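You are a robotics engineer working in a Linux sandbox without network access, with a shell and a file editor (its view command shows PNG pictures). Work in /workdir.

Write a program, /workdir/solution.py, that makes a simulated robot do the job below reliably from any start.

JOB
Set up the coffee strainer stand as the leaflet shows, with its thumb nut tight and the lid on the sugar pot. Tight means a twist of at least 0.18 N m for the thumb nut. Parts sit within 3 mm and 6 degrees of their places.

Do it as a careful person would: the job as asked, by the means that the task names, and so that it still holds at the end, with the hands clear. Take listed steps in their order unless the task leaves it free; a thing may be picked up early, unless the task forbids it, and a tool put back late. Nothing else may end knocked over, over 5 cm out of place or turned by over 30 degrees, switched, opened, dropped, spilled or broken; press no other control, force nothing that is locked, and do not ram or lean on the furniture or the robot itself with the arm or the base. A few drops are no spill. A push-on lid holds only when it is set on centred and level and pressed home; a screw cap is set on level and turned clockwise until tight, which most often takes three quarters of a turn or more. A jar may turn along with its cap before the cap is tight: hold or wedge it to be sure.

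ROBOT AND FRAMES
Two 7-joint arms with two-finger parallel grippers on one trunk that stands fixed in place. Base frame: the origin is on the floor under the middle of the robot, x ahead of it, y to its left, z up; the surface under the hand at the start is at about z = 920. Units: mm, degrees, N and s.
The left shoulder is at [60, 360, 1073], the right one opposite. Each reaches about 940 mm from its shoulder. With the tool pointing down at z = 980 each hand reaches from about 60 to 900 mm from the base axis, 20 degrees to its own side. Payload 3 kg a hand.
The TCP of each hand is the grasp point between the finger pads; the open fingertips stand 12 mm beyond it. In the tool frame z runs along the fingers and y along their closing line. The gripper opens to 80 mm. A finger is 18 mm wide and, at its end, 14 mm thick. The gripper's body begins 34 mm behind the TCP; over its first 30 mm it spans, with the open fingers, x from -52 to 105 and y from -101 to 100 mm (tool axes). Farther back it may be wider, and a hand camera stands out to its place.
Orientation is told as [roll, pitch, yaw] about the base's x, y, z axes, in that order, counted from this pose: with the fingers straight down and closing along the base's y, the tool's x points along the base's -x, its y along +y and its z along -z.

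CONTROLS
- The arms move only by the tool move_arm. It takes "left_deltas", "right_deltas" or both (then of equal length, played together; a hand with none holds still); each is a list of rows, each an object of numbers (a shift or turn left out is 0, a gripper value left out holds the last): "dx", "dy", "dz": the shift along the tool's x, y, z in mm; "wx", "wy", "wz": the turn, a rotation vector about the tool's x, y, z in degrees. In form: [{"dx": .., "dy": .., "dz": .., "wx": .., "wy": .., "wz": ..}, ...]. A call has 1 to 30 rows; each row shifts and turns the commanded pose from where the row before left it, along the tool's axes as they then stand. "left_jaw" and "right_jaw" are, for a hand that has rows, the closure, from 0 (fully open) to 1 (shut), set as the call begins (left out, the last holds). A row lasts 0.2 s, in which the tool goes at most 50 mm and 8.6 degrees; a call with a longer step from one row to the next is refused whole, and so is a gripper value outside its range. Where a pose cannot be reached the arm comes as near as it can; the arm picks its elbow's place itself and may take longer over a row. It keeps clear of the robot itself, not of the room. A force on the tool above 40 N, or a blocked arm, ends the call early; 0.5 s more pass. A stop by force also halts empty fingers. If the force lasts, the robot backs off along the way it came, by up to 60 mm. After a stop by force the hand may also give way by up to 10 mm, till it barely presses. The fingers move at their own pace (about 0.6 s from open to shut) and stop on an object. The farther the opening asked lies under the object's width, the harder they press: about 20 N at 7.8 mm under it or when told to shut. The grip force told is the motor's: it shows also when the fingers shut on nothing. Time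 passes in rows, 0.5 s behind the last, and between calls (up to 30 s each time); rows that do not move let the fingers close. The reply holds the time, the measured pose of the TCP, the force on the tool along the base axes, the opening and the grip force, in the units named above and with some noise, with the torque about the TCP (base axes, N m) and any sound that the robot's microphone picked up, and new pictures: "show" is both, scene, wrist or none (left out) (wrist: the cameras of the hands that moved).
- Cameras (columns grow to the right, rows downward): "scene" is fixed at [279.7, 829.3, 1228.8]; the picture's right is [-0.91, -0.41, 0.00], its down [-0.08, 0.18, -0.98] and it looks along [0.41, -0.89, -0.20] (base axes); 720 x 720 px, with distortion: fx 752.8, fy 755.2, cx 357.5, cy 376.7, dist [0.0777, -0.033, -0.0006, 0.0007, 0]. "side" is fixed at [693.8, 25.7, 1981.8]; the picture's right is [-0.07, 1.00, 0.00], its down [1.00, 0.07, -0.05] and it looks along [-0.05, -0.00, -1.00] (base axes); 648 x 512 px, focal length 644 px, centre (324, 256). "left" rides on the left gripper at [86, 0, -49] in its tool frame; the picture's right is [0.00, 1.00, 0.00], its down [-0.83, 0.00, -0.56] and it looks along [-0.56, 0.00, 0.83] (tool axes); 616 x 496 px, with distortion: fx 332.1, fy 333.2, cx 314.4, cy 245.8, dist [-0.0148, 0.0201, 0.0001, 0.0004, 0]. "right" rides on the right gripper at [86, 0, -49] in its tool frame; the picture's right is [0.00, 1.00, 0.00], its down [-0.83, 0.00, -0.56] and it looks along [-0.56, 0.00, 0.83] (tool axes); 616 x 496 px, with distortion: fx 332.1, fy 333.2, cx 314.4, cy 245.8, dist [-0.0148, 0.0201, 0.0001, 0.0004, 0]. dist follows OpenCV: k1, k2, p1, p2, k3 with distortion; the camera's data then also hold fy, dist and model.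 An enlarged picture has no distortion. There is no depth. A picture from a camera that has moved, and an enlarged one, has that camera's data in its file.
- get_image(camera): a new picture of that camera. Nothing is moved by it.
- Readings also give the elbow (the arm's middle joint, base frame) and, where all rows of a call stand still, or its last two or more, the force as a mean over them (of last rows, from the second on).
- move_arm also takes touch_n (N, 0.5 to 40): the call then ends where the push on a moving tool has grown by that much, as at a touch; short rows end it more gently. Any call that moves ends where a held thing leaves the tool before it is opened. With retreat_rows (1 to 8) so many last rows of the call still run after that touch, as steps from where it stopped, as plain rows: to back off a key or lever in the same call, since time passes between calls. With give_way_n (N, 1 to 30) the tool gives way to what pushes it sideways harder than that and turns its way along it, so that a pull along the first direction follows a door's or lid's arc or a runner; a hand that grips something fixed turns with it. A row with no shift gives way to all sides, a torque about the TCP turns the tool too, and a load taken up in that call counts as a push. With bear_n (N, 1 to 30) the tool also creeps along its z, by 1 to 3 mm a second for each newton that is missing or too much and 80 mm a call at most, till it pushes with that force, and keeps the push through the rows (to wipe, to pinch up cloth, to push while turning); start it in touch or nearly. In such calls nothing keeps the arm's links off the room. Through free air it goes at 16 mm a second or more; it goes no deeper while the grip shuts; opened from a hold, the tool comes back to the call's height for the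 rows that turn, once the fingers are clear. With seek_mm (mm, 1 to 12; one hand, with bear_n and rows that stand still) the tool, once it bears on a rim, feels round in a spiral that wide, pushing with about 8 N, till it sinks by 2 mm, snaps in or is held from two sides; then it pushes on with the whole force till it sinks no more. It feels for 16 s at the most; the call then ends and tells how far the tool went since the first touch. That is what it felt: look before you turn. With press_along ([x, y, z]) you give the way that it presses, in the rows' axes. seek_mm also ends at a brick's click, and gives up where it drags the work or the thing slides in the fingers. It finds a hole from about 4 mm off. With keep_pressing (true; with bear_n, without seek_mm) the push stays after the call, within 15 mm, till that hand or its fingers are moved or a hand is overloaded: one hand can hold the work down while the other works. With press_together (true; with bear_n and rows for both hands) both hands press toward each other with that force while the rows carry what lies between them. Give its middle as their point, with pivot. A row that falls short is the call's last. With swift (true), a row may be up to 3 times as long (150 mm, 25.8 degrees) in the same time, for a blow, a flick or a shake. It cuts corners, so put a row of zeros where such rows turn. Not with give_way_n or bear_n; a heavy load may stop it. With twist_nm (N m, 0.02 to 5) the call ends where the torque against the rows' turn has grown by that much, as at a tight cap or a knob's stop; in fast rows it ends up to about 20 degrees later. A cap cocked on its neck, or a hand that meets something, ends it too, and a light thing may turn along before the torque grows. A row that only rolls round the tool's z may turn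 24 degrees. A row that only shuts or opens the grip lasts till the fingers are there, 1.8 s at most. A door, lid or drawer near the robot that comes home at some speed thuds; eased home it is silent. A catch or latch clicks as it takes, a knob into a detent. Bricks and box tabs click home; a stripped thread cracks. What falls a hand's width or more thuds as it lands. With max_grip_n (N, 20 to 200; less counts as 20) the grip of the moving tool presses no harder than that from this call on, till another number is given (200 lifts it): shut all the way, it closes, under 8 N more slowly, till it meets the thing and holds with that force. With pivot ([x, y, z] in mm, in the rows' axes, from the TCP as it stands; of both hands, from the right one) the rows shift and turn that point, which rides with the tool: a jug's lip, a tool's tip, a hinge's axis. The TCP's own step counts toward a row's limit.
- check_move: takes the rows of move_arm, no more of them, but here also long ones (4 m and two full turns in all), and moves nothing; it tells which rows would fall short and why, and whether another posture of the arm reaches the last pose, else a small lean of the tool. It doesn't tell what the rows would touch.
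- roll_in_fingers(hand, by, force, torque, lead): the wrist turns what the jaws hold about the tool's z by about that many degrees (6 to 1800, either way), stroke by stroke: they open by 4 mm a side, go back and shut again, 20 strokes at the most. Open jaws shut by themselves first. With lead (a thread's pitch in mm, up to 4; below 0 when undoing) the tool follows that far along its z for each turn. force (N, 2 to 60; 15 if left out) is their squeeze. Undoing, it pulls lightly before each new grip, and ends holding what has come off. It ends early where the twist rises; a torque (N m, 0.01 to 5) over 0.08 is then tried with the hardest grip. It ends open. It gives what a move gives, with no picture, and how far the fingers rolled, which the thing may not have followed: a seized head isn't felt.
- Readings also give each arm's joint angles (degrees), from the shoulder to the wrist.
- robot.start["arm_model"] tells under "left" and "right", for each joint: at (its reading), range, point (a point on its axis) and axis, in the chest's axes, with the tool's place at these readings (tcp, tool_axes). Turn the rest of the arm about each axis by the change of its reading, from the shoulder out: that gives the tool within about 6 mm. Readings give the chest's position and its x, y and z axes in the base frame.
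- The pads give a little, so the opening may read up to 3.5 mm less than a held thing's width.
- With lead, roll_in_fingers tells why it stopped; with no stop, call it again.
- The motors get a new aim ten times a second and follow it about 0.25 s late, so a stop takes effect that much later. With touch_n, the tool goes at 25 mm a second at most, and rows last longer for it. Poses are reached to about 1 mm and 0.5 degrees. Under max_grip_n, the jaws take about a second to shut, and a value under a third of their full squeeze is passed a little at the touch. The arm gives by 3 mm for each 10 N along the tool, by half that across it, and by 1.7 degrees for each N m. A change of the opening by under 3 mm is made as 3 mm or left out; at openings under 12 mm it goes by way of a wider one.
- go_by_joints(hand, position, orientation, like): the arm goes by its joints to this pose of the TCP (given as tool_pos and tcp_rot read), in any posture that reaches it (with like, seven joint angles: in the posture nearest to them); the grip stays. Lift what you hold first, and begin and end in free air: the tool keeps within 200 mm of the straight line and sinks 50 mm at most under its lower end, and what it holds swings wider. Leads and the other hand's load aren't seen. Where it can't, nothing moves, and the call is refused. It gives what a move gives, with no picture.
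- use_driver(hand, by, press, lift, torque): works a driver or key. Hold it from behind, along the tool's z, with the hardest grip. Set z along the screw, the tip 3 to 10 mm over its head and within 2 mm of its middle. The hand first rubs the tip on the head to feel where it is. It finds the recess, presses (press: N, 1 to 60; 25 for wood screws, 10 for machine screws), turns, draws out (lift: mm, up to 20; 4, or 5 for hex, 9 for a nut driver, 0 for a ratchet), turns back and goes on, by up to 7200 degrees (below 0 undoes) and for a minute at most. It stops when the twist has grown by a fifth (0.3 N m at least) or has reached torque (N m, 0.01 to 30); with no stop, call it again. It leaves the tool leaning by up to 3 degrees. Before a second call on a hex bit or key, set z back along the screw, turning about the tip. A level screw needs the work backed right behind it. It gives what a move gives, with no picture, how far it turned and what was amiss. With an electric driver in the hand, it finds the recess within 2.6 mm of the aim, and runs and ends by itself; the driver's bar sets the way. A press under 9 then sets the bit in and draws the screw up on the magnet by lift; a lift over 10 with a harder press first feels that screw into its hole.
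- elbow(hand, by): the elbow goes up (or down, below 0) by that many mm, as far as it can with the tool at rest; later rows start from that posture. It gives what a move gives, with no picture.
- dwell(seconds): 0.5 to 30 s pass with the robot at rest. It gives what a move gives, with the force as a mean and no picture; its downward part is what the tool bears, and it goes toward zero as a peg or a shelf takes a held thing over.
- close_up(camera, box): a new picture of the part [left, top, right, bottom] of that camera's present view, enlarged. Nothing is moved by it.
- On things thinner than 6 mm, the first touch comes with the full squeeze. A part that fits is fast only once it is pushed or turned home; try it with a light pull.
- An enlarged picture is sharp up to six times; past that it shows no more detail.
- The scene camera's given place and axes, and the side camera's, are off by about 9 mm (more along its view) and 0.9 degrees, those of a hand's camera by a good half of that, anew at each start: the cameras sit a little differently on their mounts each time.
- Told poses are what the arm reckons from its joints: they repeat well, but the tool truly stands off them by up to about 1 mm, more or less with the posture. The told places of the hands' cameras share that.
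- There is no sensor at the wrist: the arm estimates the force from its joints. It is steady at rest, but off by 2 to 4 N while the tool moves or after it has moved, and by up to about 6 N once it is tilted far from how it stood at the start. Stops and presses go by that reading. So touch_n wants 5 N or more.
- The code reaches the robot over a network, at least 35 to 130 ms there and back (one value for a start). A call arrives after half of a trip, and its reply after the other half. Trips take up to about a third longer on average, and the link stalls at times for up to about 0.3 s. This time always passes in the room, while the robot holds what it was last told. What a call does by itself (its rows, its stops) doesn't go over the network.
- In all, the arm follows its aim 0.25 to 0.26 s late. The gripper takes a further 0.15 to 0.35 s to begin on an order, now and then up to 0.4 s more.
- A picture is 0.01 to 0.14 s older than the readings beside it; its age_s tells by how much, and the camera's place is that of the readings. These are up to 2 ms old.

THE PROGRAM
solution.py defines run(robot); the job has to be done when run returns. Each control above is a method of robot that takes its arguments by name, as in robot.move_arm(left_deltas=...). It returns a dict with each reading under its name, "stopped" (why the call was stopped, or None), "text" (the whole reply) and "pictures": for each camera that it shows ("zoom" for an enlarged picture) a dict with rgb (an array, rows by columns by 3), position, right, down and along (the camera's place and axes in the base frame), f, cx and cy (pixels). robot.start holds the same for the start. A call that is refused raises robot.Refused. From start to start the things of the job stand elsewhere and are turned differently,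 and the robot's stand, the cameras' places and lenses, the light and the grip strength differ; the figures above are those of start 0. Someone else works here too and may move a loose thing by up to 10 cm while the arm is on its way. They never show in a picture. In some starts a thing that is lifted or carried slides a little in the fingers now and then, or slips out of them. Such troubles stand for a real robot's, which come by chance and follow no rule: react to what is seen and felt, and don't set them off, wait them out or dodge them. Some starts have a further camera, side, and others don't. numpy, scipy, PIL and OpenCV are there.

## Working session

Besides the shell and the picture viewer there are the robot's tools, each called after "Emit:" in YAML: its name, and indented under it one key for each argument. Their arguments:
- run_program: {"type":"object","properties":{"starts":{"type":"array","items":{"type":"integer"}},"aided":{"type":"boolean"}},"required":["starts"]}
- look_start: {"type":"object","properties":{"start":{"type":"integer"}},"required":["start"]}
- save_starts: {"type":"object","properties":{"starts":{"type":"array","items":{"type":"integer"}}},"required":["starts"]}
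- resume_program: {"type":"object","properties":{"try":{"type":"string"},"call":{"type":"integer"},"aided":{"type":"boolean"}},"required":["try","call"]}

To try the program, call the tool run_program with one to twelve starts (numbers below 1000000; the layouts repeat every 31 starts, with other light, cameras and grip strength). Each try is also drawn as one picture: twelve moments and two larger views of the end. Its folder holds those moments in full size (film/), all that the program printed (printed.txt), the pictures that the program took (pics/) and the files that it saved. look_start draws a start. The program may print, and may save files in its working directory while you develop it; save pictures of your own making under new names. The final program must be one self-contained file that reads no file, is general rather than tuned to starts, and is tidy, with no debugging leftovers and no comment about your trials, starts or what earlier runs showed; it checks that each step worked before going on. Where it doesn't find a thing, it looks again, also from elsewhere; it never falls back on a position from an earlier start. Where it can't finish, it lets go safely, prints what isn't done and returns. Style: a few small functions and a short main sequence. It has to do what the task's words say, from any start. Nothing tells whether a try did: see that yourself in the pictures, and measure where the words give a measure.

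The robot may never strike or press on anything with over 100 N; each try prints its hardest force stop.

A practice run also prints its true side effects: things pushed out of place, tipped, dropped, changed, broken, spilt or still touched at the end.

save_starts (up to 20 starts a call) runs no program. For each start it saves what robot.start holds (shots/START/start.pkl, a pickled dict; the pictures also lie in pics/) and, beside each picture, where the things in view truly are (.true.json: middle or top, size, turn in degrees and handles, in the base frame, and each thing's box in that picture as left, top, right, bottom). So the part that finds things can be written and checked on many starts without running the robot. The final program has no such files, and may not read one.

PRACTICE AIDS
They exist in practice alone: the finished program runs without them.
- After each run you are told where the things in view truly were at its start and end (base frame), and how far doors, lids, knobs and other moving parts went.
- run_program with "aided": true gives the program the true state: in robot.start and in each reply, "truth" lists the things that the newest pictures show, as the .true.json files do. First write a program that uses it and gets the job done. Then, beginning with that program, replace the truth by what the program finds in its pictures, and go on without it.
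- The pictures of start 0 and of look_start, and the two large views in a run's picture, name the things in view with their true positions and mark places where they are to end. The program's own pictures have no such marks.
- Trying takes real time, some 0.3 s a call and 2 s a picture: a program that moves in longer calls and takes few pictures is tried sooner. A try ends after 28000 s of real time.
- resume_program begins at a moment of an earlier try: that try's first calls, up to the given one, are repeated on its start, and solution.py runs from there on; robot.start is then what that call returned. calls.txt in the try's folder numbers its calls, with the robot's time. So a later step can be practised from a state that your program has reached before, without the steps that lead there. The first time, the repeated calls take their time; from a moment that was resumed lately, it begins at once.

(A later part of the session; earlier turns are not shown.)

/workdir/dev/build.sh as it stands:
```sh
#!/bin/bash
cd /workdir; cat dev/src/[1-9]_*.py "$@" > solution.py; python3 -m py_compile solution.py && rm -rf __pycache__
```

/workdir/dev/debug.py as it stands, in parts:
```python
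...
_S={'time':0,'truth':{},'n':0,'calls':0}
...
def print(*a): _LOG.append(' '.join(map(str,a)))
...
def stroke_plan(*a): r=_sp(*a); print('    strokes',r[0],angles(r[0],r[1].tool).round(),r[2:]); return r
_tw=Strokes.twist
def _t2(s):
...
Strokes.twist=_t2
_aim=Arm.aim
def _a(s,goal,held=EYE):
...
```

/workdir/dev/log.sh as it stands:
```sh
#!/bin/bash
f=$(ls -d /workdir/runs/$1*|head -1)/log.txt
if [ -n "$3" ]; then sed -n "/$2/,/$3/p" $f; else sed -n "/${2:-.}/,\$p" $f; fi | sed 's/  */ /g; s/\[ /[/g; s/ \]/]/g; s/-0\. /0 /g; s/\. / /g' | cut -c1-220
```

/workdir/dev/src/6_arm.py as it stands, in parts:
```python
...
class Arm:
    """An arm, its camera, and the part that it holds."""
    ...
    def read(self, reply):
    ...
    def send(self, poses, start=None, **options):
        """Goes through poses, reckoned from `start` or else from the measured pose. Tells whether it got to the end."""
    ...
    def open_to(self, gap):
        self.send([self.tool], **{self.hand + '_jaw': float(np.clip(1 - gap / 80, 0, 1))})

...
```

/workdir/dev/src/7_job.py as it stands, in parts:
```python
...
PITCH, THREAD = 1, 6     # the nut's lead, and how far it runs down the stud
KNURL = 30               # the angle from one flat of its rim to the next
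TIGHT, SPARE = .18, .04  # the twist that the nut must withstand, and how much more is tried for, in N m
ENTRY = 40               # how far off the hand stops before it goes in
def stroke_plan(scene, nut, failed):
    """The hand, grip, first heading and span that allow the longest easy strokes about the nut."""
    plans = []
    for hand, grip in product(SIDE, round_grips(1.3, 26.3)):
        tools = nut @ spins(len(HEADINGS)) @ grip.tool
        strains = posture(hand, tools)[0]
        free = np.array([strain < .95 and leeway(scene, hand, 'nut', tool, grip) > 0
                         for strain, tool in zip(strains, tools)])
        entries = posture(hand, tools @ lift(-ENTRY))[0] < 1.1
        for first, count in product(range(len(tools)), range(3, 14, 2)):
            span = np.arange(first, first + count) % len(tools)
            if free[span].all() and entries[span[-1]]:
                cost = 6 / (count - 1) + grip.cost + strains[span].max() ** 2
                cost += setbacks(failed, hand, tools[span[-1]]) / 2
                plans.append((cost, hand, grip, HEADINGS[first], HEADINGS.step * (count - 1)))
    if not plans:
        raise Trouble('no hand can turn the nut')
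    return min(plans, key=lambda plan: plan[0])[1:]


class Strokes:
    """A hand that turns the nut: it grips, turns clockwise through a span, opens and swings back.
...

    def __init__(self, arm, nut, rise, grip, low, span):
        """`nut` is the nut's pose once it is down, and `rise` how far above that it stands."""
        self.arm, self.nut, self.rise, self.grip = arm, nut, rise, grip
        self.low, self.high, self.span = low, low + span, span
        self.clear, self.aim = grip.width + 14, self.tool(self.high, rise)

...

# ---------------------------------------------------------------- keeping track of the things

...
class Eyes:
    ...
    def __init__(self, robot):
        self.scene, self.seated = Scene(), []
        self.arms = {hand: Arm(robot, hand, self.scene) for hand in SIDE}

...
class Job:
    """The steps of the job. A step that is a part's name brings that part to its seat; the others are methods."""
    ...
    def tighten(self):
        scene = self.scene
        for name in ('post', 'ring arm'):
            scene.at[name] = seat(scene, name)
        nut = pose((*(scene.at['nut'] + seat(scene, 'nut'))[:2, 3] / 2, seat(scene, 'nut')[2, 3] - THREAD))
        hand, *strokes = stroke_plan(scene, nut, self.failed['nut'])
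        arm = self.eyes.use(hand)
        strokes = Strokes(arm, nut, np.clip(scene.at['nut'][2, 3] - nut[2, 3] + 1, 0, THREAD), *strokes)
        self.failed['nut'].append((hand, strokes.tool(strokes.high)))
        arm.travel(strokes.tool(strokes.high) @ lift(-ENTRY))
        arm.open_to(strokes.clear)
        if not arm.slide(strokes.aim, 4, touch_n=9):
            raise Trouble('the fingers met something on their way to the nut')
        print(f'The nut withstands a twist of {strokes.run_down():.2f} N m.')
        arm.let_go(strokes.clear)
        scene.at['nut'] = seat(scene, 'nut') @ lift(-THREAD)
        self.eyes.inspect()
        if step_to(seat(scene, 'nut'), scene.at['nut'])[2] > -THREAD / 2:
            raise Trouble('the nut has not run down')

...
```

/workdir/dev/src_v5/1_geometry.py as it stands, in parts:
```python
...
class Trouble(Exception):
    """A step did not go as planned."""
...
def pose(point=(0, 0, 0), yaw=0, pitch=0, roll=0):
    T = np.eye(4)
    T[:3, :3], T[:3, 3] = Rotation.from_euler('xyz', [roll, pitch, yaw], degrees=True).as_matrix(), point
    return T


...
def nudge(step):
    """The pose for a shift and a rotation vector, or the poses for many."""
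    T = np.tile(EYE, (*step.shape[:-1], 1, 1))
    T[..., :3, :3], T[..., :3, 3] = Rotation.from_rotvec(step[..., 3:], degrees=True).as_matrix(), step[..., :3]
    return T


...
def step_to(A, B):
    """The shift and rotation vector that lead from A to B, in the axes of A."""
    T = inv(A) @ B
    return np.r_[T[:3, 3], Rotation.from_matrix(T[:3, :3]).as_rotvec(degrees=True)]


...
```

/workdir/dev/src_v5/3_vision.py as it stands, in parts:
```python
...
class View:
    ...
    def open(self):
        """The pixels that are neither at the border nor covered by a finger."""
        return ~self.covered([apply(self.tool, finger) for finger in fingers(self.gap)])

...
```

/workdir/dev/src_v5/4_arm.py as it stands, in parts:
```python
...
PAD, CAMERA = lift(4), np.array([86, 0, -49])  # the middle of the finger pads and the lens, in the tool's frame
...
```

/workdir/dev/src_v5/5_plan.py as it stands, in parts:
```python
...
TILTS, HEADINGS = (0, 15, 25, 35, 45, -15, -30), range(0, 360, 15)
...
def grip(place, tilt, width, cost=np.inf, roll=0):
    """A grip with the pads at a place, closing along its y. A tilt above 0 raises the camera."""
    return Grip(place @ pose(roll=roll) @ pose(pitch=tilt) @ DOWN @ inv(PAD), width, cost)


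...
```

```bash
cd /workdir; python3 - <<'EOF'
p='dev/src/7_job.py'; s=open(p).read()
a=s.index('    def __init__(self, arm, nut, rise'); b=s.index('# ---------------------------------------------------------------- keeping track')
s=s[:a]+'''    def __init__(self, arm, nut, rise, grip, heading, span):
        """`nut` is the nut's pose once it is down, `rise` how far above that it stands."""
        self.arm, self.nut, self.rise, self.grip, self.heading, self.span = arm, nut, rise, grip, heading, span
        self.clear, self.aim = grip.width + 14, self.tool(0, rise)

    def tool(self, angle, height=0):
        return self.nut @ pose((0, 0, height), self.heading - angle) @ self.grip.tool

    def turn(self, start, end, step, height, **options):
        angles = np.linspace(start, end, int(np.ceil(abs(end - start) / step)) + 1)[1:]
        if not self.arm.send([self.tool(angle, height) for angle in angles], self.aim, **options):
            raise Trouble('the hand was stopped at the nut')
        self.aim = self.arm.ordered

    def stroke(self, span, step, height=0):
        """Returns the twist on the nut at the stroke's end: by so much the torque drops as the fingers open."""
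        self.arm.open_to(0)
        if abs(self.arm.gap + .2 - self.grip.width) > 1.2:
            raise Trouble('the fingers have no hold on the nut')
        self.turn(0, span, step, height)
        torque = self.arm.torque[2]
        self.arm.open_to(self.clear)
        twist = torque - self.arm.torque[2]
        self.turn(span, 0, 7.5, height, touch_n=9)
        self.aim = self.aim @ nudge(.6 * step_to(self.aim, self.arm.tool))
        return twist

    def run_down(self):
        """Runs the nut down the stud and turns on slowly till it is tight. Returns the twist that it withstands.

        The twist swells and ebbs as the fingers ride over the knurl, so the slow strokes end all across one flat.
        """
        for turned in np.arange(0, self.rise / PITCH + .5, self.span / 360):
            self.stroke(self.span, 7.5, max(0, self.rise - turned * PITCH))
        for _ in range(3):
            twist = max(self.stroke(min(self.span, 2 * KNURL) - short, 3) for short in range(0, KNURL, 3))
            if twist > TIGHT + SPARE:
                break
        if twist < TIGHT:
            raise Trouble('the nut does not get tight')
        return twist


'''+s[b:]
def rep(o,n):
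    global s
    assert o in s,o
    s=s.replace(o,n)
rep("TIGHT, SPARE = .18, .04 ","TIGHT, SPARE = .18, .09 ")
rep("plans.append((cost, hand, grip, HEADINGS[first], HEADINGS.step * (count - 1)))","plans.append((cost, hand, grip, HEADINGS[span[-1]], HEADINGS.step * (count - 1)))")
rep("strokes.tool(strokes.high)","strokes.tool(0)")
open(p,'w').write(s)
p='dev/debug.py'; s=open(p).read()
a=s.index('_tw=Strokes.twist'); b=s.index('_aim=Arm.aim')
s=s[:a]+'''_tw=Strokes.stroke
def _t2(s,span,step,height=0):
    r=_tw(s,span,step,height); t={_NAME.get(x['name']):x for x in _S['last'].get('truth',[])}
    print('    stroke',span,step,'%.2f'%r,t.get('nut',{}).get('yaw'),'miss',(s.arm.tool@PAD-s.tool(0,height)@PAD)[:3,3]); return r
Strokes.stroke=_t2
'''+s[b:]
open(p,'w').write(s)
EOF
cat > dev/x_tight.py <<'EOF'
_RESUME=('050_start102',375,lambda job:None)
_tg=Job.tighten
def _tg2(s):
    try: _tg(s)
    finally: raise SystemExit
Job.tighten=_tg2
_run2=run
def run(robot):
    try: _run2(robot)
    except SystemExit: pass
EOF
sed -n 1,75p dev/src/7_job.py; dev/build.sh dev/debug.py dev/x_tight.py; awk 'length>120' dev/src/*
```

```text
# ---------------------------------------------------------------- turning the nut

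PITCH, THREAD = 1, 6     # the nut's lead, and how far it runs down the stud
KNURL = 30               # the angle from one flat of its rim to the next
TIGHT, SPARE = .18, .09  # the twist that the nut must withstand, and how much more is tried for, in N m
ENTRY = 40               # how far off the hand stops before it goes in


def stroke_plan(scene, nut, failed):
    """The hand, grip, first heading and span that allow the longest easy strokes about the nut."""
    plans = []
    for hand, grip in product(SIDE, round_grips(1.3, 26.3)):
        tools = nut @ spins(len(HEADINGS)) @ grip.tool
        strains = posture(hand, tools)[0]
        free = np.array([strain < .95 and leeway(scene, hand, 'nut', tool, grip) > 0
                         for strain, tool in zip(strains, tools)])
        entries = posture(hand, tools @ lift(-ENTRY))[0] < 1.1
        for first, count in product(range(len(tools)), range(3, 14, 2)):
            span = np.arange(first, first + count) % len(tools)
            if free[span].all() and entries[span[-1]]:
                cost = 6 / (count - 1) + grip.cost + strains[span].max() ** 2
                cost += setbacks(failed, hand, tools[span[-1]]) / 2
                plans.append((cost, hand, grip, HEADINGS[span[-1]], HEADINGS.step * (count - 1)))
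    if not plans:
        raise Trouble('no hand can turn the nut')
    return min(plans, key=lambda plan: plan[0])[1:]


class Strokes:
    """A hand that turns the nut: it grips, turns clockwise through a span, opens and swings back.

    Each move is reckoned from the last aim. That is corrected only after a free swing, as a grip holds the hand back.
    """

    def __init__(self, arm, nut, rise, grip, heading, span):
        """`nut` is the nut's pose once it is down, `rise` how far above that it stands."""
        self.arm, self.nut, self.rise, self.grip, self.heading, self.span = arm, nut, rise, grip, heading, span
        self.clear, self.aim = grip.width + 14, self.tool(0, rise)

    def tool(self, angle, height=0):
        return self.nut @ pose((0, 0, height), self.heading - angle) @ self.grip.tool

    def turn(self, start, end, step, height, **options):
        angles = np.linspace(start, end, int(np.ceil(abs(end - start) / step)) + 1)[1:]
        if not self.arm.send([self.tool(angle, height) for angle in angles], self.aim, **options):
            raise Trouble('the hand was stopped at the nut')
        self.aim = self.arm.ordered

    def stroke(self, span, step, height=0):
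        """Returns the twist on the nut at the stroke's end: by so much the torque drops as the fingers open."""
        self.arm.open_to(0)
        if abs(self.arm.gap + .2 - self.grip.width) > 1.2:
            raise Trouble('the fingers have no hold on the nut')
        self.turn(0, span, step, height)
        torque = self.arm.torque[2]
        self.arm.open_to(self.clear)
        twist = torque - self.arm.torque[2]
        self.turn(span, 0, 7.5, height, touch_n=9)
        self.aim = self.aim @ nudge(.6 * step_to(self.aim, self.arm.tool))
        return twist

    def run_down(self):
        """Runs the nut down the stud and turns on slowly till it is tight. Returns the twist that it withstands.

        The twist swells and ebbs as the fingers ride over the knurl, so the slow strokes end all across one flat.
        """
        for turned in np.arange(0, self.rise / PITCH + .5, self.span / 360):
            self.stroke(self.span, 7.5, max(0, self.rise - turned * PITCH))
        for _ in range(3):
            twist = max(self.stroke(min(self.span, 2 * KNURL) - short, 3) for short in range(0, KNURL, 3))
            if twist > TIGHT + SPARE:
                break
        if twist < TIGHT:
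            raise Trouble('the nut does not get tight')
        return twist
```

Emit:
resume_program:
  try: "050_start102"
  call: 375
  aided: true

```text
start 102: the program ran to its end; ended at 1146 s after 212 calls; force stops 0; side effects: none; picture: runs/060_start102/film.png
truly, at the start (base frame, mm): soapstone base middle [704.0, 33.0, 934.0], turned -92.0 degrees; square post middle [598.0, 54.0, 931.0], turned 87.0 degrees; enamel mug middle [465.0, 296.0, 949.0], turned 105.0 degrees; sugar pot middle [552.0, -187.0, 943.0], turned 166.0 degrees; sugar pot lid middle [486.0, -17.0, 934.0], turned -75.0 degrees; ring arm middle [613.0, 267.0, 927.0], turned -145.0 degrees; coffee strainer middle [696.0, -200.0, 970.0], turned -77.0 degrees; thumb nut middle [457.0, 118.0, 928.0], turned 22.0 degrees; drip beaker middle [689.0, -166.0, 955.0], turned -117.0 degrees; coffee stand leaflet middle [963.0, -16.0, 1053.0], turned -90.0 degrees
truly, at the end (base frame, mm): soapstone base middle [704.0, 32.0, 934.0], turned -92.0 degrees; square post middle [753.0, 71.0, 1019.0], turned -94.0 degrees; enamel mug middle [679.0, 85.0, 972.0], turned 107.0 degrees; sugar pot middle [687.0, -27.0, 966.0], turned -121.0 degrees; sugar pot lid middle [687.0, -26.0, 996.0], turned 29.0 degrees; ring arm middle [706.0, 74.0, 1090.0], turned -95.0 degrees; coffee strainer middle [696.0, -200.0, 970.0], turned -77.0 degrees; thumb nut middle [753.0, 71.0, 1105.0], turned 150.0 degrees; coffee stand leaflet middle [963.0, -16.0, 1053.0], turned -90.0 degrees; drip beaker middle [689.0, -166.0, 955.0], turned -117.0 degrees

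twist 0.25
post [-1,1,0] t0 | mug [-1,1,0] t0 y-1 | pot [0,0,0] t0 | lid [-1,0,0] t0 | ring [-2,1,0] t0 y-3 | nut [-1,1,0] t0 | stra [238,24,-106] t0 y15 cpu 4 s, 3 pictures
```

```bash
cd /workdir; dev/log.sh 060 | grep -E 'stroke|!!|twist' | sed 's/ stroke//' | paste -sd'|'
```

```text
s left [-360 -15 0.] (30, 120)| 120 7.5 0.00 70.0 miss [-0.3 0.5 -0.6]| 120 7.5 0.01 -46.0 miss [0.2 0 0.2]| 120 7.5 0.02 -166.0 miss [0 0.5 0.3]| 120 7.5 0.00 75.0 miss [-0.7 -0.5 -0.3]| 120 7.5 -0.06 -44.0 miss [-0.2 0.1 0.4]| 120 7.5 -0.03 -164.0 miss [0.2 0.5 -0.5]| 120 7.5 0.00 77.0 miss [-0.1 0.4 0.8]| 120 7.5 -0.08 -44.0 miss [-0.5 -0.4 -0.1]| 120 7.5 0.03 -163.0 miss [0.1 -0.5 -0.1]| 120 7.5 0.01 77.0 miss [-0.2 0.1 -0.6]| 120 7.5 0.00 -43.0 miss [0.3 0.1 -0.6]| 120 7.5 0.03 -163.0 miss [0.1 0.3 0.7]| 120 7.5 -0.02 77.0 miss [0.5 0.4 -0.2]| 120 7.5 0.02 -43.0 miss [-0.6 -0.2 0.6]| 120 7.5 -0.01 -163.0 miss [0 0.3 0.1]| 120 7.5 -0.04 77.0 miss [-0.7 -0.5 -0.1]| 120 7.5 0.00 -43.0 miss [0.3 0.2 -0.2]| 120 7.5 0.02 -163.0 miss [0.6 -0.4 -0.3]| 120 7.5 -0.01 163.0 miss [0.3 0.7 -0.2]| 120 7.5 0.05 162.0 miss [-0.2 -0.1 0.7]| 60 3 0.04 161.0 miss [-0.7 -0.6 0.]| 57 3 0.06 160.0 miss [0.5 -0.1 0.2]| 54 3 0.09 160.0 miss [-0.4 0.6 -0.5]| 51 3 0.17 160.0 miss [0.2 -0.3 0.]| 48 3 0.16 159.0 miss [-0.6 -0.6 0.2]| 45 3 0.20 158.0 miss [0.3 0.2 -0.3]| 42 3 0.27 158.0 miss [0.1 0.3 0.7]| 39 3 0.20 157.0 miss [0 0.2 -0.8]| 36 3 0.04 157.0 miss [0.2 -0.1 0.]| 33 3 0.07 157.0 miss [0.3 -0.1 -0.2]| 60 3 0.09 157.0 miss [-0.1 0.4 -0.2]| 57 3 0.16 156.0 miss [-0.7 -0.1 0.5]| 54 3 0.16 155.0 miss [0.2 0.4 -0.1]| 51 3 0.17 155.0 miss [0.1 -0.2 0.4]| 48 3 0.25 155.0 miss [0.1 -0.4 0.7]| 45 3 0.24 155.0 miss [-0.3 -0.8 -0.9]| 42 3 0.26 154.0 miss [0 1.1 0.2]| 39 3 0.00 154.0 miss [0.1 0.2 0.1]| 36 3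 0.04 154.0 miss [-0.2 0.4 -0.2]| 33 3 0.10 154.0 miss [-0.1 -1.4 0.3]| 60 3 0.12 153.0 miss [0.1 1 0.]| 57 3 0.13 153.0 miss [0 -0.3 -0.4]| 54 3 0.21 152.0 miss [0.2 -0.2 0.6]| 51 3 0.16 152.0 miss [-0.2 0.1 -0.2]| 48 3 0.24 152.0 miss [-0.3 0.2 0.1]| 45 3 0.25 151.0 miss [0.3 -0.3 -0.3]| 42 3 0.02 151.0 miss [-0.4 0.2 -0.5]| 39 3 0.02 151.0 miss [-0.2 -0.6 -0.3]| 36 3 0.04 151.0 miss [0.1 -0.1 0.1]| 33 3 0.08 150.0 miss [0.2 -0.1 0.5]|The nut withstands a twist of 0.25 N m.
```

```bash
cd /workdir; dev/build.sh; awk 'length>120' solution.py; wc -l solution.py; grep -n -E "truth|pickle|open\(|_RESUME" solution.py; md5sum solution.py; cp solution.py dev/final_v1.py
```

```text
1429 solution.py
307:    def open(self):
f0419f24d2ce704dee6ffd532019d654  solution.py
```

Emit:
run_program:
  starts: [112,113,114,115,116,117,118,119,120,121,122,123]

```text
start 112: the program ran to its end; ended at 1361 s after 714 calls; force stops 0; side effects: none; picture: runs/061_start112/film.png
truly, at the start (base frame, mm): soapstone base middle [748.0, 89.0, 934.0], turned -106.0 degrees; square post middle [618.0, 74.0, 931.0], turned 90.0 degrees; enamel mug middle [489.0, 152.0, 949.0], turned -141.0 degrees; sugar pot middle [473.0, -107.0, 943.0], turned 92.0 degrees; sugar pot lid middle [646.0, -165.0, 934.0], turned -76.0 degrees; ring arm middle [699.0, 311.0, 927.0], turned 68.0 degrees; coffee strainer middle [775.0, -138.0, 970.0], turned -30.0 degrees; thumb nut middle [529.0, 52.0, 928.0], turned 144.0 degrees; drip beaker middle [745.0, -121.0, 955.0], turned -70.0 degrees
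truly, at the end (base frame, mm): soapstone base middle [748.0, 89.0, 934.0], turned -107.0 degrees; square post middle [803.0, 115.0, 1019.0], turned 73.0 degrees; enamel mug middle [736.0, 146.0, 972.0], turned 92.0 degrees; sugar pot middle [717.0, 36.0, 966.0], turned -89.0 degrees; sugar pot lid middle [717.0, 36.0, 996.0], turned -76.0 degrees; ring arm middle [757.0, 129.0, 1089.0], turned -107.0 degrees; coffee strainer middle [726.0, 103.0, 1076.0], turned -107.0 degrees; thumb nut middle [802.0, 115.0, 1105.0], turned 61.0 degrees
Trouble: the lid is not where it should be.
Trouble: the ring arm has slipped out of the fingers.
The nut withstands a twist of 0.49 N m.
Trouble: the right arm finds no clear way.
Trouble: the strainer is not where it should be.
The stand is set up.

start 113: the program ran to its end; ended at 1000 s after 503 calls; force stops 0; side effects: none; picture: runs/061_start113/film.png
truly, at the start (base frame, mm): soapstone base middle [724.0, 113.0, 934.0], turned -95.0 degrees; square post middle [605.0, 56.0, 931.0], turned 85.0 degrees; enamel mug middle [515.0, 205.0, 949.0], turned -174.0 degrees; sugar pot middle [721.0, -225.0, 943.0], turned -27.0 degrees; sugar pot lid middle [574.0, -146.0, 934.0], turned 87.0 degrees; ring arm middle [757.0, 322.0, 927.0], turned -5.0 degrees; coffee strainer middle [763.0, -92.0, 970.0], turned -15.0 degrees; thumb nut middle [660.0, 282.0, 928.0], turned 161.0 degrees; drip beaker middle [730.0, -83.0, 955.0], turned -55.0 degrees
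truly, at the end (base frame, mm): soapstone base middle [724.0, 113.0, 934.0], turned -95.0 degrees; square post middle [774.0, 149.0, 1019.0], turned -93.0 degrees; enamel mug middle [700.0, 165.0, 972.0], turned 105.0 degrees; sugar pot middle [705.0, 55.0, 966.0], turned 28.0 degrees; sugar pot lid middle [704.0, 55.0, 996.0], turned 98.0 degrees; ring arm middle [727.0, 152.0, 1090.0], turned -95.0 degrees; coffee strainer middle [702.0, 121.0, 1076.0], turned -94.0 degrees; thumb nut middle [774.0, 149.0, 1105.0], turned -99.0 degrees
Trouble: the mug is not where it should be.
The nut withstands a twist of 0.54 N m.
The stand is set up.

start 114: the program ran to its end; ended at 1331 s after 667 calls; force stops 0; side effects: none; picture: runs/061_start114/film.png
truly, at the start (base frame, mm): soapstone base middle [670.0, 18.0, 934.0], turned -94.0 degrees; square post middle [529.0, -21.0, 931.0], turned 94.0 degrees; enamel mug middle [524.0, 264.0, 949.0], turned 71.0 degrees; sugar pot middle [598.0, -234.0, 943.0], turned 170.0 degrees; sugar pot lid middle [405.0, -85.0, 934.0], turned 109.0 degrees; ring arm middle [663.0, 243.0, 927.0], turned 148.0 degrees; coffee strainer middle [723.0, -192.0, 970.0], turned -22.0 degrees; thumb nut middle [639.0, 406.0, 928.0], turned 33.0 degrees; drip beaker middle [691.0, -179.0, 955.0], turned -62.0 degrees
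truly, at the end (base frame, mm): soapstone base middle [670.0, 18.0, 934.0], turned -94.0 degrees; square post middle [719.0, 55.0, 1019.0], turned -93.0 degrees; enamel mug middle [646.0, 71.0, 972.0], turned 105.0 degrees; sugar pot middle [651.0, -41.0, 966.0], turned -68.0 degrees; sugar pot lid middle [651.0, -41.0, 996.0], turned 91.0 degrees; ring arm middle [671.0, 57.0, 1090.0], turned -93.0 degrees; coffee strainer middle [646.0, 24.0, 1076.0], turned -93.0 degrees; thumb nut middle [718.0, 55.0, 1105.0], turned 108.0 degrees
Trouble: the mug is not where it should be.
Trouble: the pot has slipped out of the fingers.
Trouble: the pot does not go in.
The nut withstands a twist of 0.45 N m.
The stand is set up.

start 115: the program ran to its end; ended at 980 s after 521 calls; force stops 0; side effects: none; picture: runs/061_start115/film.png
truly, at the start (base frame, mm): soapstone base middle [713.0, 52.0, 934.0], turned -91.0 degrees; square post middle [591.0, 37.0, 931.0], turned 76.0 degrees; enamel mug middle [501.0, 277.0, 949.0], turned -133.0 degrees; sugar pot middle [545.0, -118.0, 943.0], turned 124.0 degrees; sugar pot lid middle [553.0, -243.0, 934.0], turned -56.0 degrees; ring arm middle [746.0, 300.0, 927.0], turned -152.0 degrees; coffee strainer middle [724.0, -243.0, 970.0], turned -26.0 degrees; thumb nut middle [517.0, -6.0, 928.0], turned 152.0 degrees; drip beaker middle [693.0, -227.0, 955.0], turned -66.0 degrees; coffee stand leaflet middle [938.0, -73.0, 1053.0], turned -94.0 degrees
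truly, at the end (base frame, mm): soapstone base middle [713.0, 52.0, 934.0], turned -91.0 degrees; square post middle [761.0, 91.0, 1019.0], turned -90.0 degrees; enamel mug middle [686.0, 104.0, 972.0], turned 108.0 degrees; sugar pot middle [697.0, -8.0, 966.0], turned 107.0 degrees; sugar pot lid middle [698.0, -7.0, 996.0], turned 167.0 degrees; ring arm middle [714.0, 91.0, 1090.0], turned -90.0 degrees; coffee strainer middle [691.0, 56.0, 1076.0], turned -89.0 degrees; thumb nut middle [760.0, 91.0, 1105.0], turned 71.0 degrees
Trouble: the mug is not where it should be.
The nut withstands a twist of 0.42 N m.
The stand is set up.

start 116: the program ran to its end; ended at 1718 s after 814 calls; force stops 0; side effects: none; picture: runs/061_start116/film.png
truly, at the start (base frame, mm): soapstone base middle [720.0, 17.0, 934.0], turned -83.0 degrees; square post middle [587.0, -23.0, 931.0], turned 89.0 degrees; enamel mug middle [618.0, 262.0, 949.0], turned -66.0 degrees; sugar pot middle [588.0, -322.0, 943.0], turned -97.0 degrees; sugar pot lid middle [451.0, -139.0, 934.0], turned -142.0 degrees; ring arm middle [741.0, 249.0, 927.0], turned -8.0 degrees; coffee strainer middle [722.0, -216.0, 970.0], turned -54.0 degrees; thumb nut middle [506.0, -72.0, 928.0], turned -176.0 degrees; drip beaker middle [702.0, -188.0, 955.0], turned -94.0 degrees
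truly, at the end (base frame, mm): soapstone base middle [720.0, 17.0, 934.0], turned -83.0 degrees; square post middle [761.0, 62.0, 1019.0], turned 8.0 degrees; enamel mug middle [687.0, 65.0, 972.0], turned 116.0 degrees; sugar pot middle [712.0, -44.0, 966.0], turned -165.0 degrees; sugar pot lid middle [713.0, -44.0, 996.0], turned -31.0 degrees; ring arm middle [714.0, 56.0, 1090.0], turned -83.0 degrees; coffee strainer middle [695.0, 19.0, 1076.0], turned -82.0 degrees; thumb nut middle [761.0, 62.0, 1105.0], turned 124.0 degrees
Trouble: the post has slipped out of the fingers.
Trouble: the mug has slipped out of the fingers.
Trouble: the fingers met something on their way to the mug.
Trouble: the fingers met something on their way to the mug.
Trouble: the fingers met something on their way to the mug.
Trouble: the right arm was stopped on its way.
The nut withstands a twist of 0.48 N m.
The stand is set up.

start 117: the program ran to its end; ended at 847 s after 447 calls; force stops 0; side effects: none; picture: runs/061_start117/film.png
truly, at the start (base frame, mm): soapstone base middle [691.0, 5.0, 934.0], turned -91.0 degrees; square post middle [538.0, -26.0, 931.0], turned 85.0 degrees; enamel mug middle [610.0, 183.0, 949.0], turned -167.0 degrees; sugar pot middle [460.0, -8.0, 943.0], turned -124.0 degrees; sugar pot lid middle [544.0, -190.0, 934.0], turned -85.0 degrees; ring arm middle [739.0, 254.0, 927.0], turned 164.0 degrees; coffee strainer middle [698.0, -218.0, 970.0], turned -73.0 degrees; thumb nut middle [525.0, 160.0, 928.0], turned 40.0 degrees; drip beaker middle [688.0, -185.0, 955.0], turned -113.0 degrees
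truly, at the end (base frame, mm): soapstone base middle [691.0, 5.0, 934.0], turned -91.0 degrees; square post middle [738.0, 45.0, 1019.0], turned -92.0 degrees; enamel mug middle [665.0, 57.0, 972.0], turned 108.0 degrees; sugar pot middle [674.0, -55.0, 966.0], turned 160.0 degrees; sugar pot lid middle [675.0, -55.0, 996.0], turned 154.0 degrees; ring arm middle [691.0, 47.0, 1090.0], turned -93.0 degrees; coffee strainer middle [666.0, 16.0, 1076.0], turned -93.0 degrees; thumb nut middle [738.0, 45.0, 1105.0], turned -63.0 degrees
The nut withstands a twist of 0.48 N m.
The stand is set up.

start 118: the program ran to its end; ended at 1232 s after 658 calls; force stops 0; side effects: none; picture: runs/061_start118/film.png
truly, at the start (base frame, mm): soapstone base middle [747.0, 16.0, 934.0], turned -77.0 degrees; square post middle [611.0, 20.0, 931.0], turned 94.0 degrees; enamel mug middle [658.0, 293.0, 949.0], turned 11.0 degrees; sugar pot middle [535.0, -96.0, 943.0], turned 65.0 degrees; sugar pot lid middle [503.0, -186.0, 934.0], turned -155.0 degrees; ring arm middle [773.0, 242.0, 927.0], turned -179.0 degrees; coffee strainer middle [781.0, -197.0, 970.0], turned -28.0 degrees; thumb nut middle [630.0, 180.0, 928.0], turned -70.0 degrees; drip beaker middle [750.0, -181.0, 955.0], turned -68.0 degrees; coffee stand leaflet middle [984.0, 2.0, 1053.0], turned -86.0 degrees
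truly, at the end (base frame, mm): soapstone base middle [747.0, 16.0, 934.0], turned -77.0 degrees; square post middle [783.0, 66.0, 1019.0], turned -77.0 degrees; enamel mug middle [709.0, 60.0, 972.0], turned 122.0 degrees; sugar pot middle [745.0, -45.0, 966.0], turned 138.0 degrees; sugar pot lid middle [745.0, -45.0, 996.0], turned 174.0 degrees; ring arm middle [737.0, 55.0, 1090.0], turned -77.0 degrees; coffee strainer middle [721.0, 18.0, 1076.0], turned -78.0 degrees; thumb nut middle [783.0, 65.0, 1105.0], turned 25.0 degrees
Trouble: the lid is not where it should be.
The nut withstands a twist of 0.23 N m.
The stand is set up.

start 119: the program ran to its end; ended at 1600 s after 813 calls; force stops 0; side effects: none; picture: runs/061_start119/film.png
truly, at the start (base frame, mm): soapstone base middle [718.0, 13.0, 934.0], turned -89.0 degrees; square post middle [582.0, 31.0, 931.0], turned 88.0 degrees; enamel mug middle [673.0, 376.0, 949.0], turned -51.0 degrees; sugar pot middle [558.0, -279.0, 943.0], turned 41.0 degrees; sugar pot lid middle [441.0, -65.0, 934.0], turned 64.0 degrees; ring arm middle [751.0, 238.0, 927.0], turned -163.0 degrees; coffee strainer middle [717.0, -224.0, 970.0], turned -63.0 degrees; thumb nut middle [438.0, 27.0, 928.0], turned -116.0 degrees; drip beaker middle [702.0, -194.0, 955.0], turned -103.0 degrees; coffee stand leaflet middle [949.0, 23.0, 1053.0], turned -98.0 degrees
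truly, at the end (base frame, mm): soapstone base middle [718.0, 13.0, 934.0], turned -89.0 degrees; square post middle [763.0, 54.0, 1019.0], turned -88.0 degrees; enamel mug middle [690.0, 63.0, 972.0], turned 110.0 degrees; sugar pot middle [704.0, -47.0, 966.0], turned 167.0 degrees; sugar pot lid middle [704.0, -47.0, 996.0], turned 127.0 degrees; ring arm middle [716.0, 53.0, 1090.0], turned -89.0 degrees; coffee strainer middle [693.0, 19.0, 1076.0], turned -89.0 degrees; thumb nut middle [763.0, 54.0, 1105.0], turned 162.0 degrees
Trouble: the mug has slipped out of the fingers.
Trouble: the pot does not go in.
Trouble: the ring arm has slipped out of the fingers.
The nut withstands a twist of 0.28 N m.
The stand is set up.

start 120: the program ran to its end; ended at 1213 s after 618 calls; force stops 0; side effects: none; picture: runs/061_start120/film.png
truly, at the start (base frame, mm): soapstone base middle [700.0, 21.0, 934.0], turned -87.0 degrees; square post middle [554.0, 70.0, 931.0], turned 88.0 degrees; enamel mug middle [526.0, 341.0, 949.0], turned 170.0 degrees; sugar pot middle [573.0, -293.0, 943.0], turned 71.0 degrees; sugar pot lid middle [492.0, -78.0, 934.0], turned -108.0 degrees; ring arm middle [727.0, 233.0, 927.0], turned 162.0 degrees; coffee strainer middle [718.0, -228.0, 970.0], turned -81.0 degrees; thumb nut middle [721.0, 355.0, 928.0], turned 61.0 degrees; drip beaker middle [713.0, -194.0, 955.0], turned -121.0 degrees; coffee stand leaflet middle [944.0, 129.0, 1053.0], turned -91.0 degrees
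truly, at the end (base frame, mm): soapstone base middle [700.0, 21.0, 934.0], turned -88.0 degrees; square post middle [745.0, 63.0, 1019.0], turned -87.0 degrees; enamel mug middle [670.0, 70.0, 972.0], turned 111.0 degrees; sugar pot middle [687.0, -41.0, 966.0], turned -1.0 degrees; sugar pot lid middle [687.0, -42.0, 996.0], turned -1.0 degrees; ring arm middle [697.0, 60.0, 1090.0], turned -87.0 degrees; coffee strainer middle [678.0, 25.0, 1076.0], turned -84.0 degrees; thumb nut middle [744.0, 63.0, 1105.0], turned -110.0 degrees
Trouble: the nut has slipped out of the fingers.
The nut withstands a twist of 0.55 N m.
Trouble: the strainer is not where it should be.
The stand is set up.

start 121: the program ran to its end; ended at 1035 s after 615 calls; force stops 0; side effects: none; picture: runs/061_start121/film.png
truly, at the start (base frame, mm): soapstone base middle [808.0, 131.0, 934.0], turned -97.0 degrees; square post middle [689.0, 89.0, 931.0], turned 91.0 degrees; enamel mug middle [693.0, 330.0, 949.0], turned 70.0 degrees; sugar pot middle [711.0, -188.0, 943.0], turned 144.0 degrees; sugar pot lid middle [608.0, -129.0, 934.0], turned -98.0 degrees; ring arm middle [856.0, 353.0, 927.0], turned -171.0 degrees; coffee strainer middle [859.0, -120.0, 970.0], turned -68.0 degrees; thumb nut middle [557.0, 284.0, 928.0], turned 164.0 degrees; drip beaker middle [847.0, -88.0, 955.0], turned -108.0 degrees
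truly, at the end (base frame, mm): soapstone base middle [809.0, 131.0, 934.0], turned -97.0 degrees; square post middle [860.0, 165.0, 1019.0], turned -6.0 degrees; enamel mug middle [788.0, 186.0, 972.0], turned 102.0 degrees; sugar pot middle [786.0, 73.0, 966.0], turned -148.0 degrees; sugar pot lid middle [786.0, 73.0, 996.0], turned -105.0 degrees; ring arm middle [813.0, 171.0, 1090.0], turned -98.0 degrees; coffee strainer middle [785.0, 140.0, 1076.0], turned -97.0 degrees; thumb nut middle [860.0, 165.0, 1105.0], turned -128.0 degrees
The nut withstands a twist of 0.49 N m.
The stand is set up.

start 122: the program ran to its end; ended at 1007 s after 501 calls; force stops 0; side effects: none; picture: runs/061_start122/film.png
truly, at the start (base frame, mm): soapstone base middle [687.0, 19.0, 934.0], turned -89.0 degrees; square post middle [570.0, -34.0, 931.0], turned 80.0 degrees; enamel mug middle [500.0, 259.0, 949.0], turned 173.0 degrees; sugar pot middle [562.0, -186.0, 943.0], turned 64.0 degrees; sugar pot lid middle [704.0, -298.0, 934.0], turned 0.0 degrees; ring arm middle [713.0, 314.0, 927.0], turned -66.0 degrees; coffee strainer middle [720.0, -181.0, 970.0], turned -48.0 degrees; thumb nut middle [427.0, 14.0, 928.0], turned 144.0 degrees; drip beaker middle [697.0, -155.0, 955.0], turned -88.0 degrees
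truly, at the end (base frame, mm): soapstone base middle [687.0, 19.0, 934.0], turned -89.0 degrees; square post middle [732.0, 60.0, 1019.0], turned -88.0 degrees; enamel mug middle [659.0, 71.0, 972.0], turned 109.0 degrees; sugar pot middle [671.0, -40.0, 966.0], turned 140.0 degrees; sugar pot lid middle [671.0, -40.0, 996.0], turned 46.0 degrees; ring arm middle [685.0, 59.0, 1090.0], turned -90.0 degrees; coffee strainer middle [663.0, 26.0, 1076.0], turned -89.0 degrees; thumb nut middle [731.0, 60.0, 1105.0], turned -33.0 degrees
Trouble: the nut is not where it should be.
The nut withstands a twist of 0.30 N m.
The stand is set up.

start 123: the program ran to its end; ended at 1046 s after 592 calls; force stops 0; side effects: none; picture: runs/061_start123/film.png
truly, at the start (base frame, mm): soapstone base middle [771.0, 28.0, 934.0], turned -84.0 degrees; square post middle [636.0, 50.0, 931.0], turned 78.0 degrees; enamel mug middle [626.0, 262.0, 949.0], turned -88.0 degrees; sugar pot middle [562.0, -126.0, 943.0], turned -87.0 degrees; sugar pot lid middle [459.0, -133.0, 934.0], turned 154.0 degrees; ring arm middle [738.0, 262.0, 927.0], turned -150.0 degrees; coffee strainer middle [757.0, -210.0, 970.0], turned -50.0 degrees; thumb nut middle [530.0, 136.0, 928.0], turned -71.0 degrees; drip beaker middle [735.0, -183.0, 955.0], turned -90.0 degrees
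truly, at the end (base frame, mm): soapstone base middle [771.0, 28.0, 934.0], turned -84.0 degrees; square post middle [813.0, 73.0, 1019.0], turned -83.0 degrees; enamel mug middle [737.0, 77.0, 972.0], turned 115.0 degrees; sugar pot middle [763.0, -33.0, 966.0], turned 9.0 degrees; sugar pot lid middle [763.0, -33.0, 996.0], turned -80.0 degrees; ring arm middle [766.0, 69.0, 1090.0], turned -85.0 degrees; coffee strainer middle [746.0, 31.0, 1076.0], turned -84.0 degrees; thumb nut middle [812.0, 72.0, 1105.0], turned 146.0 degrees
The nut withstands a twist of 0.60 N m.
The stand is set up.
```

```bash
cd /workdir; ls runs/061_start112 runs/061_start112/film; cat > dev/check.py <<'EOF'
import sys, numpy as np
# start: base(x,y,yaw) post mug pot lid ring strainer nut  (x,y,z,yaw each)
want={'post':((-40,47,1019),None),'mug':((-50.8,-27.9,972),200),'pot':((60,-15,965.8),None),'lid':((60,-15,996.1),None),'ring':((-40,0,1090),0),'strainer':((-5.5,-24,1076.5),0),'nut':((-40,47,1105),None)}
for l in sys.stdin:
    v=[float(x) for x in l.split()]
    if not v: continue
    st,(bx,by,ba),r=int(v[0]),v[1:4],np.array(v[4:]).reshape(7,4); c,s=np.cos(np.radians(ba)),np.sin(np.radians(ba)); out=[]
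    for (n,(p,y)),q in zip(want.items(),r):
        g=np.array([bx+c*p[0]-s*p[1],by+s*p[0]+c*p[1],p[2]]); d=np.linalg.norm(q[:3]-g)
        out.append('%s %.1f'%(n[:4],d)+('' if y is None else '/%+d°'%((q[3]-ba-y+180)%360-180)))
    print(st,' '.join(out))
EOF
cat > dev/b061.txt <<'EOF'
112 748 89 -107 803 115 1019 73 736 146 972 92 717 36 966 -89 717 36 996 -76 757 129 1089 -107 726 103 1076 -107 802 115 1105 61
113 724 113 -95 774 149 1019 -93 700 165 972 105 705 55 966 28 704 55 996 98 727 152 1090 -95 702 121 1076 -94 774 149 1105 -99
114 670 18 -94 719 55 1019 -93 646 71 972 105 651 -41 966 -68 651 -41 996 91 671 57 1090 -93 646 24 1076 -93 718 55 1105 108
115 713 52 -91 761 91 1019 -90 686 104 972 108 697 -8 966 107 698 -7 996 167 714 91 1090 -90 691 56 1076 -89 760 91 1105 71
116 720 17 -83 761 62 1019 8 687 65 972 116 712 -44 966 -165 713 -44 996 -31 714 56 1090 -83 695 19 1076 -82 761 62 1105 124
117 691 5 -91 738 45 1019 -92 665 57 972 108 674 -55 966 160 675 -55 996 154 691 47 1090 -93 666 16 1076 -93 738 45 1105 -63
118 747 16 -77 783 66 1019 -77 709 60 972 122 745 -45 966 138 745 -45 996 174 737 55 1090 -77 721 18 1076 -78 783 65 1105 25
119 718 13 -89 763 54 1019 -88 690 63 972 110 704 -47 966 167 704 -47 996 127 716 53 1090 -89 693 19 1076 -89 763 54 1105 162
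120 700 21 -88 745 63 1019 -87 670 70 972 111 687 -41 966 -1 687 -42 996 -1 697 60 1090 -87 678 25 1076 -84 744 63 1105 -110
121 809 131 -97 860 165 1019 -6 788 186 972 102 786 73 966 -148 786 73 996 -105 813 171 1090 -98 785 140 1076 -97 860 165 1105 -128
122 687 19 -89 732 60 1019 -88 659 71 972 109 671 -40 966 140 671 -40 996 46 685 59 1090 -90 663 26 1076 -89 731 60 1105 -33
123 771 28 -84 813 73 1019 -83 737 77 972 115 763 -33 966 9 763 -33 996 -80 766 69 1090 -85 746 31 1076 -84 812 72 1105 146
EOF
python3 dev/check.py < dev/b061.txt
```

```text
runs/061_start112:
calls.txt
film
film.png
pics
printed.txt
solution.py

runs/061_start112/film:
00_0s.png
01_49s.png
02_117s.png
03_172s.png
04_244s.png
05_351s.png
06_439s.png
07_607s.png
08_831s.png
09_1023s.png
10_1199s.png
11_1361s.png
112 post 2.2 mug 0.3/-1° pot 0.9 lid 0.9 ring 3.4/+0° stra 1.9/+0° nut 3.0
113 post 0.4 mug 1.2/+0° pot 1.3 lid 0.5 ring 1.0/+0° stra 1.6/+1° nut 0.4
114 post 0.8 mug 0.5/-1° pot 0.3 lid 0.3 ring 2.0/+1° stra 1.3/+1° nut 1.7
115 post 0.4 mug 0.7/-1° pot 0.3 lid 1.3 ring 1.0/+1° stra 2.7/+2° nut 0.7
116 post 0.9 mug 1.3/-1° pot 0.6 lid 0.7 ring 1.3/+0° stra 0.9/+1° nut 0.9
117 post 1.1 mug 1.2/-1° pot 1.0 lid 0.3 ring 2.1/-2° stra 5.2/-2° nut 1.1
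118 post 0.9 mug 1.0/-1° pot 1.2 lid 1.2 ring 1.0/+0° stra 2.5/-1° nut 1.0
119 post 1.3 mug 0.8/-1° pot 0.3 lid 0.3 ring 1.3/+0° stra 1.4/+0° nut 1.3
120 post 0.7 mug 0.9/-1° pot 1.5 lid 2.5 ring 1.9/+1° stra 2.3/+4° nut 1.6
121 post 0.5 mug 1.3/-1° pot 0.9 lid 0.9 ring 0.9/-1° stra 1.2/+0° nut 0.5
122 post 1.3 mug 1.9/-2° pot 2.4 lid 2.4 ring 1.3/-1° stra 2.0/+0° nut 2.3
123 post 0.6 mug 1.7/-1° pot 0.7 lid 0.7 ring 1.5/-1° stra 0.7/+0° nut 1.7
```

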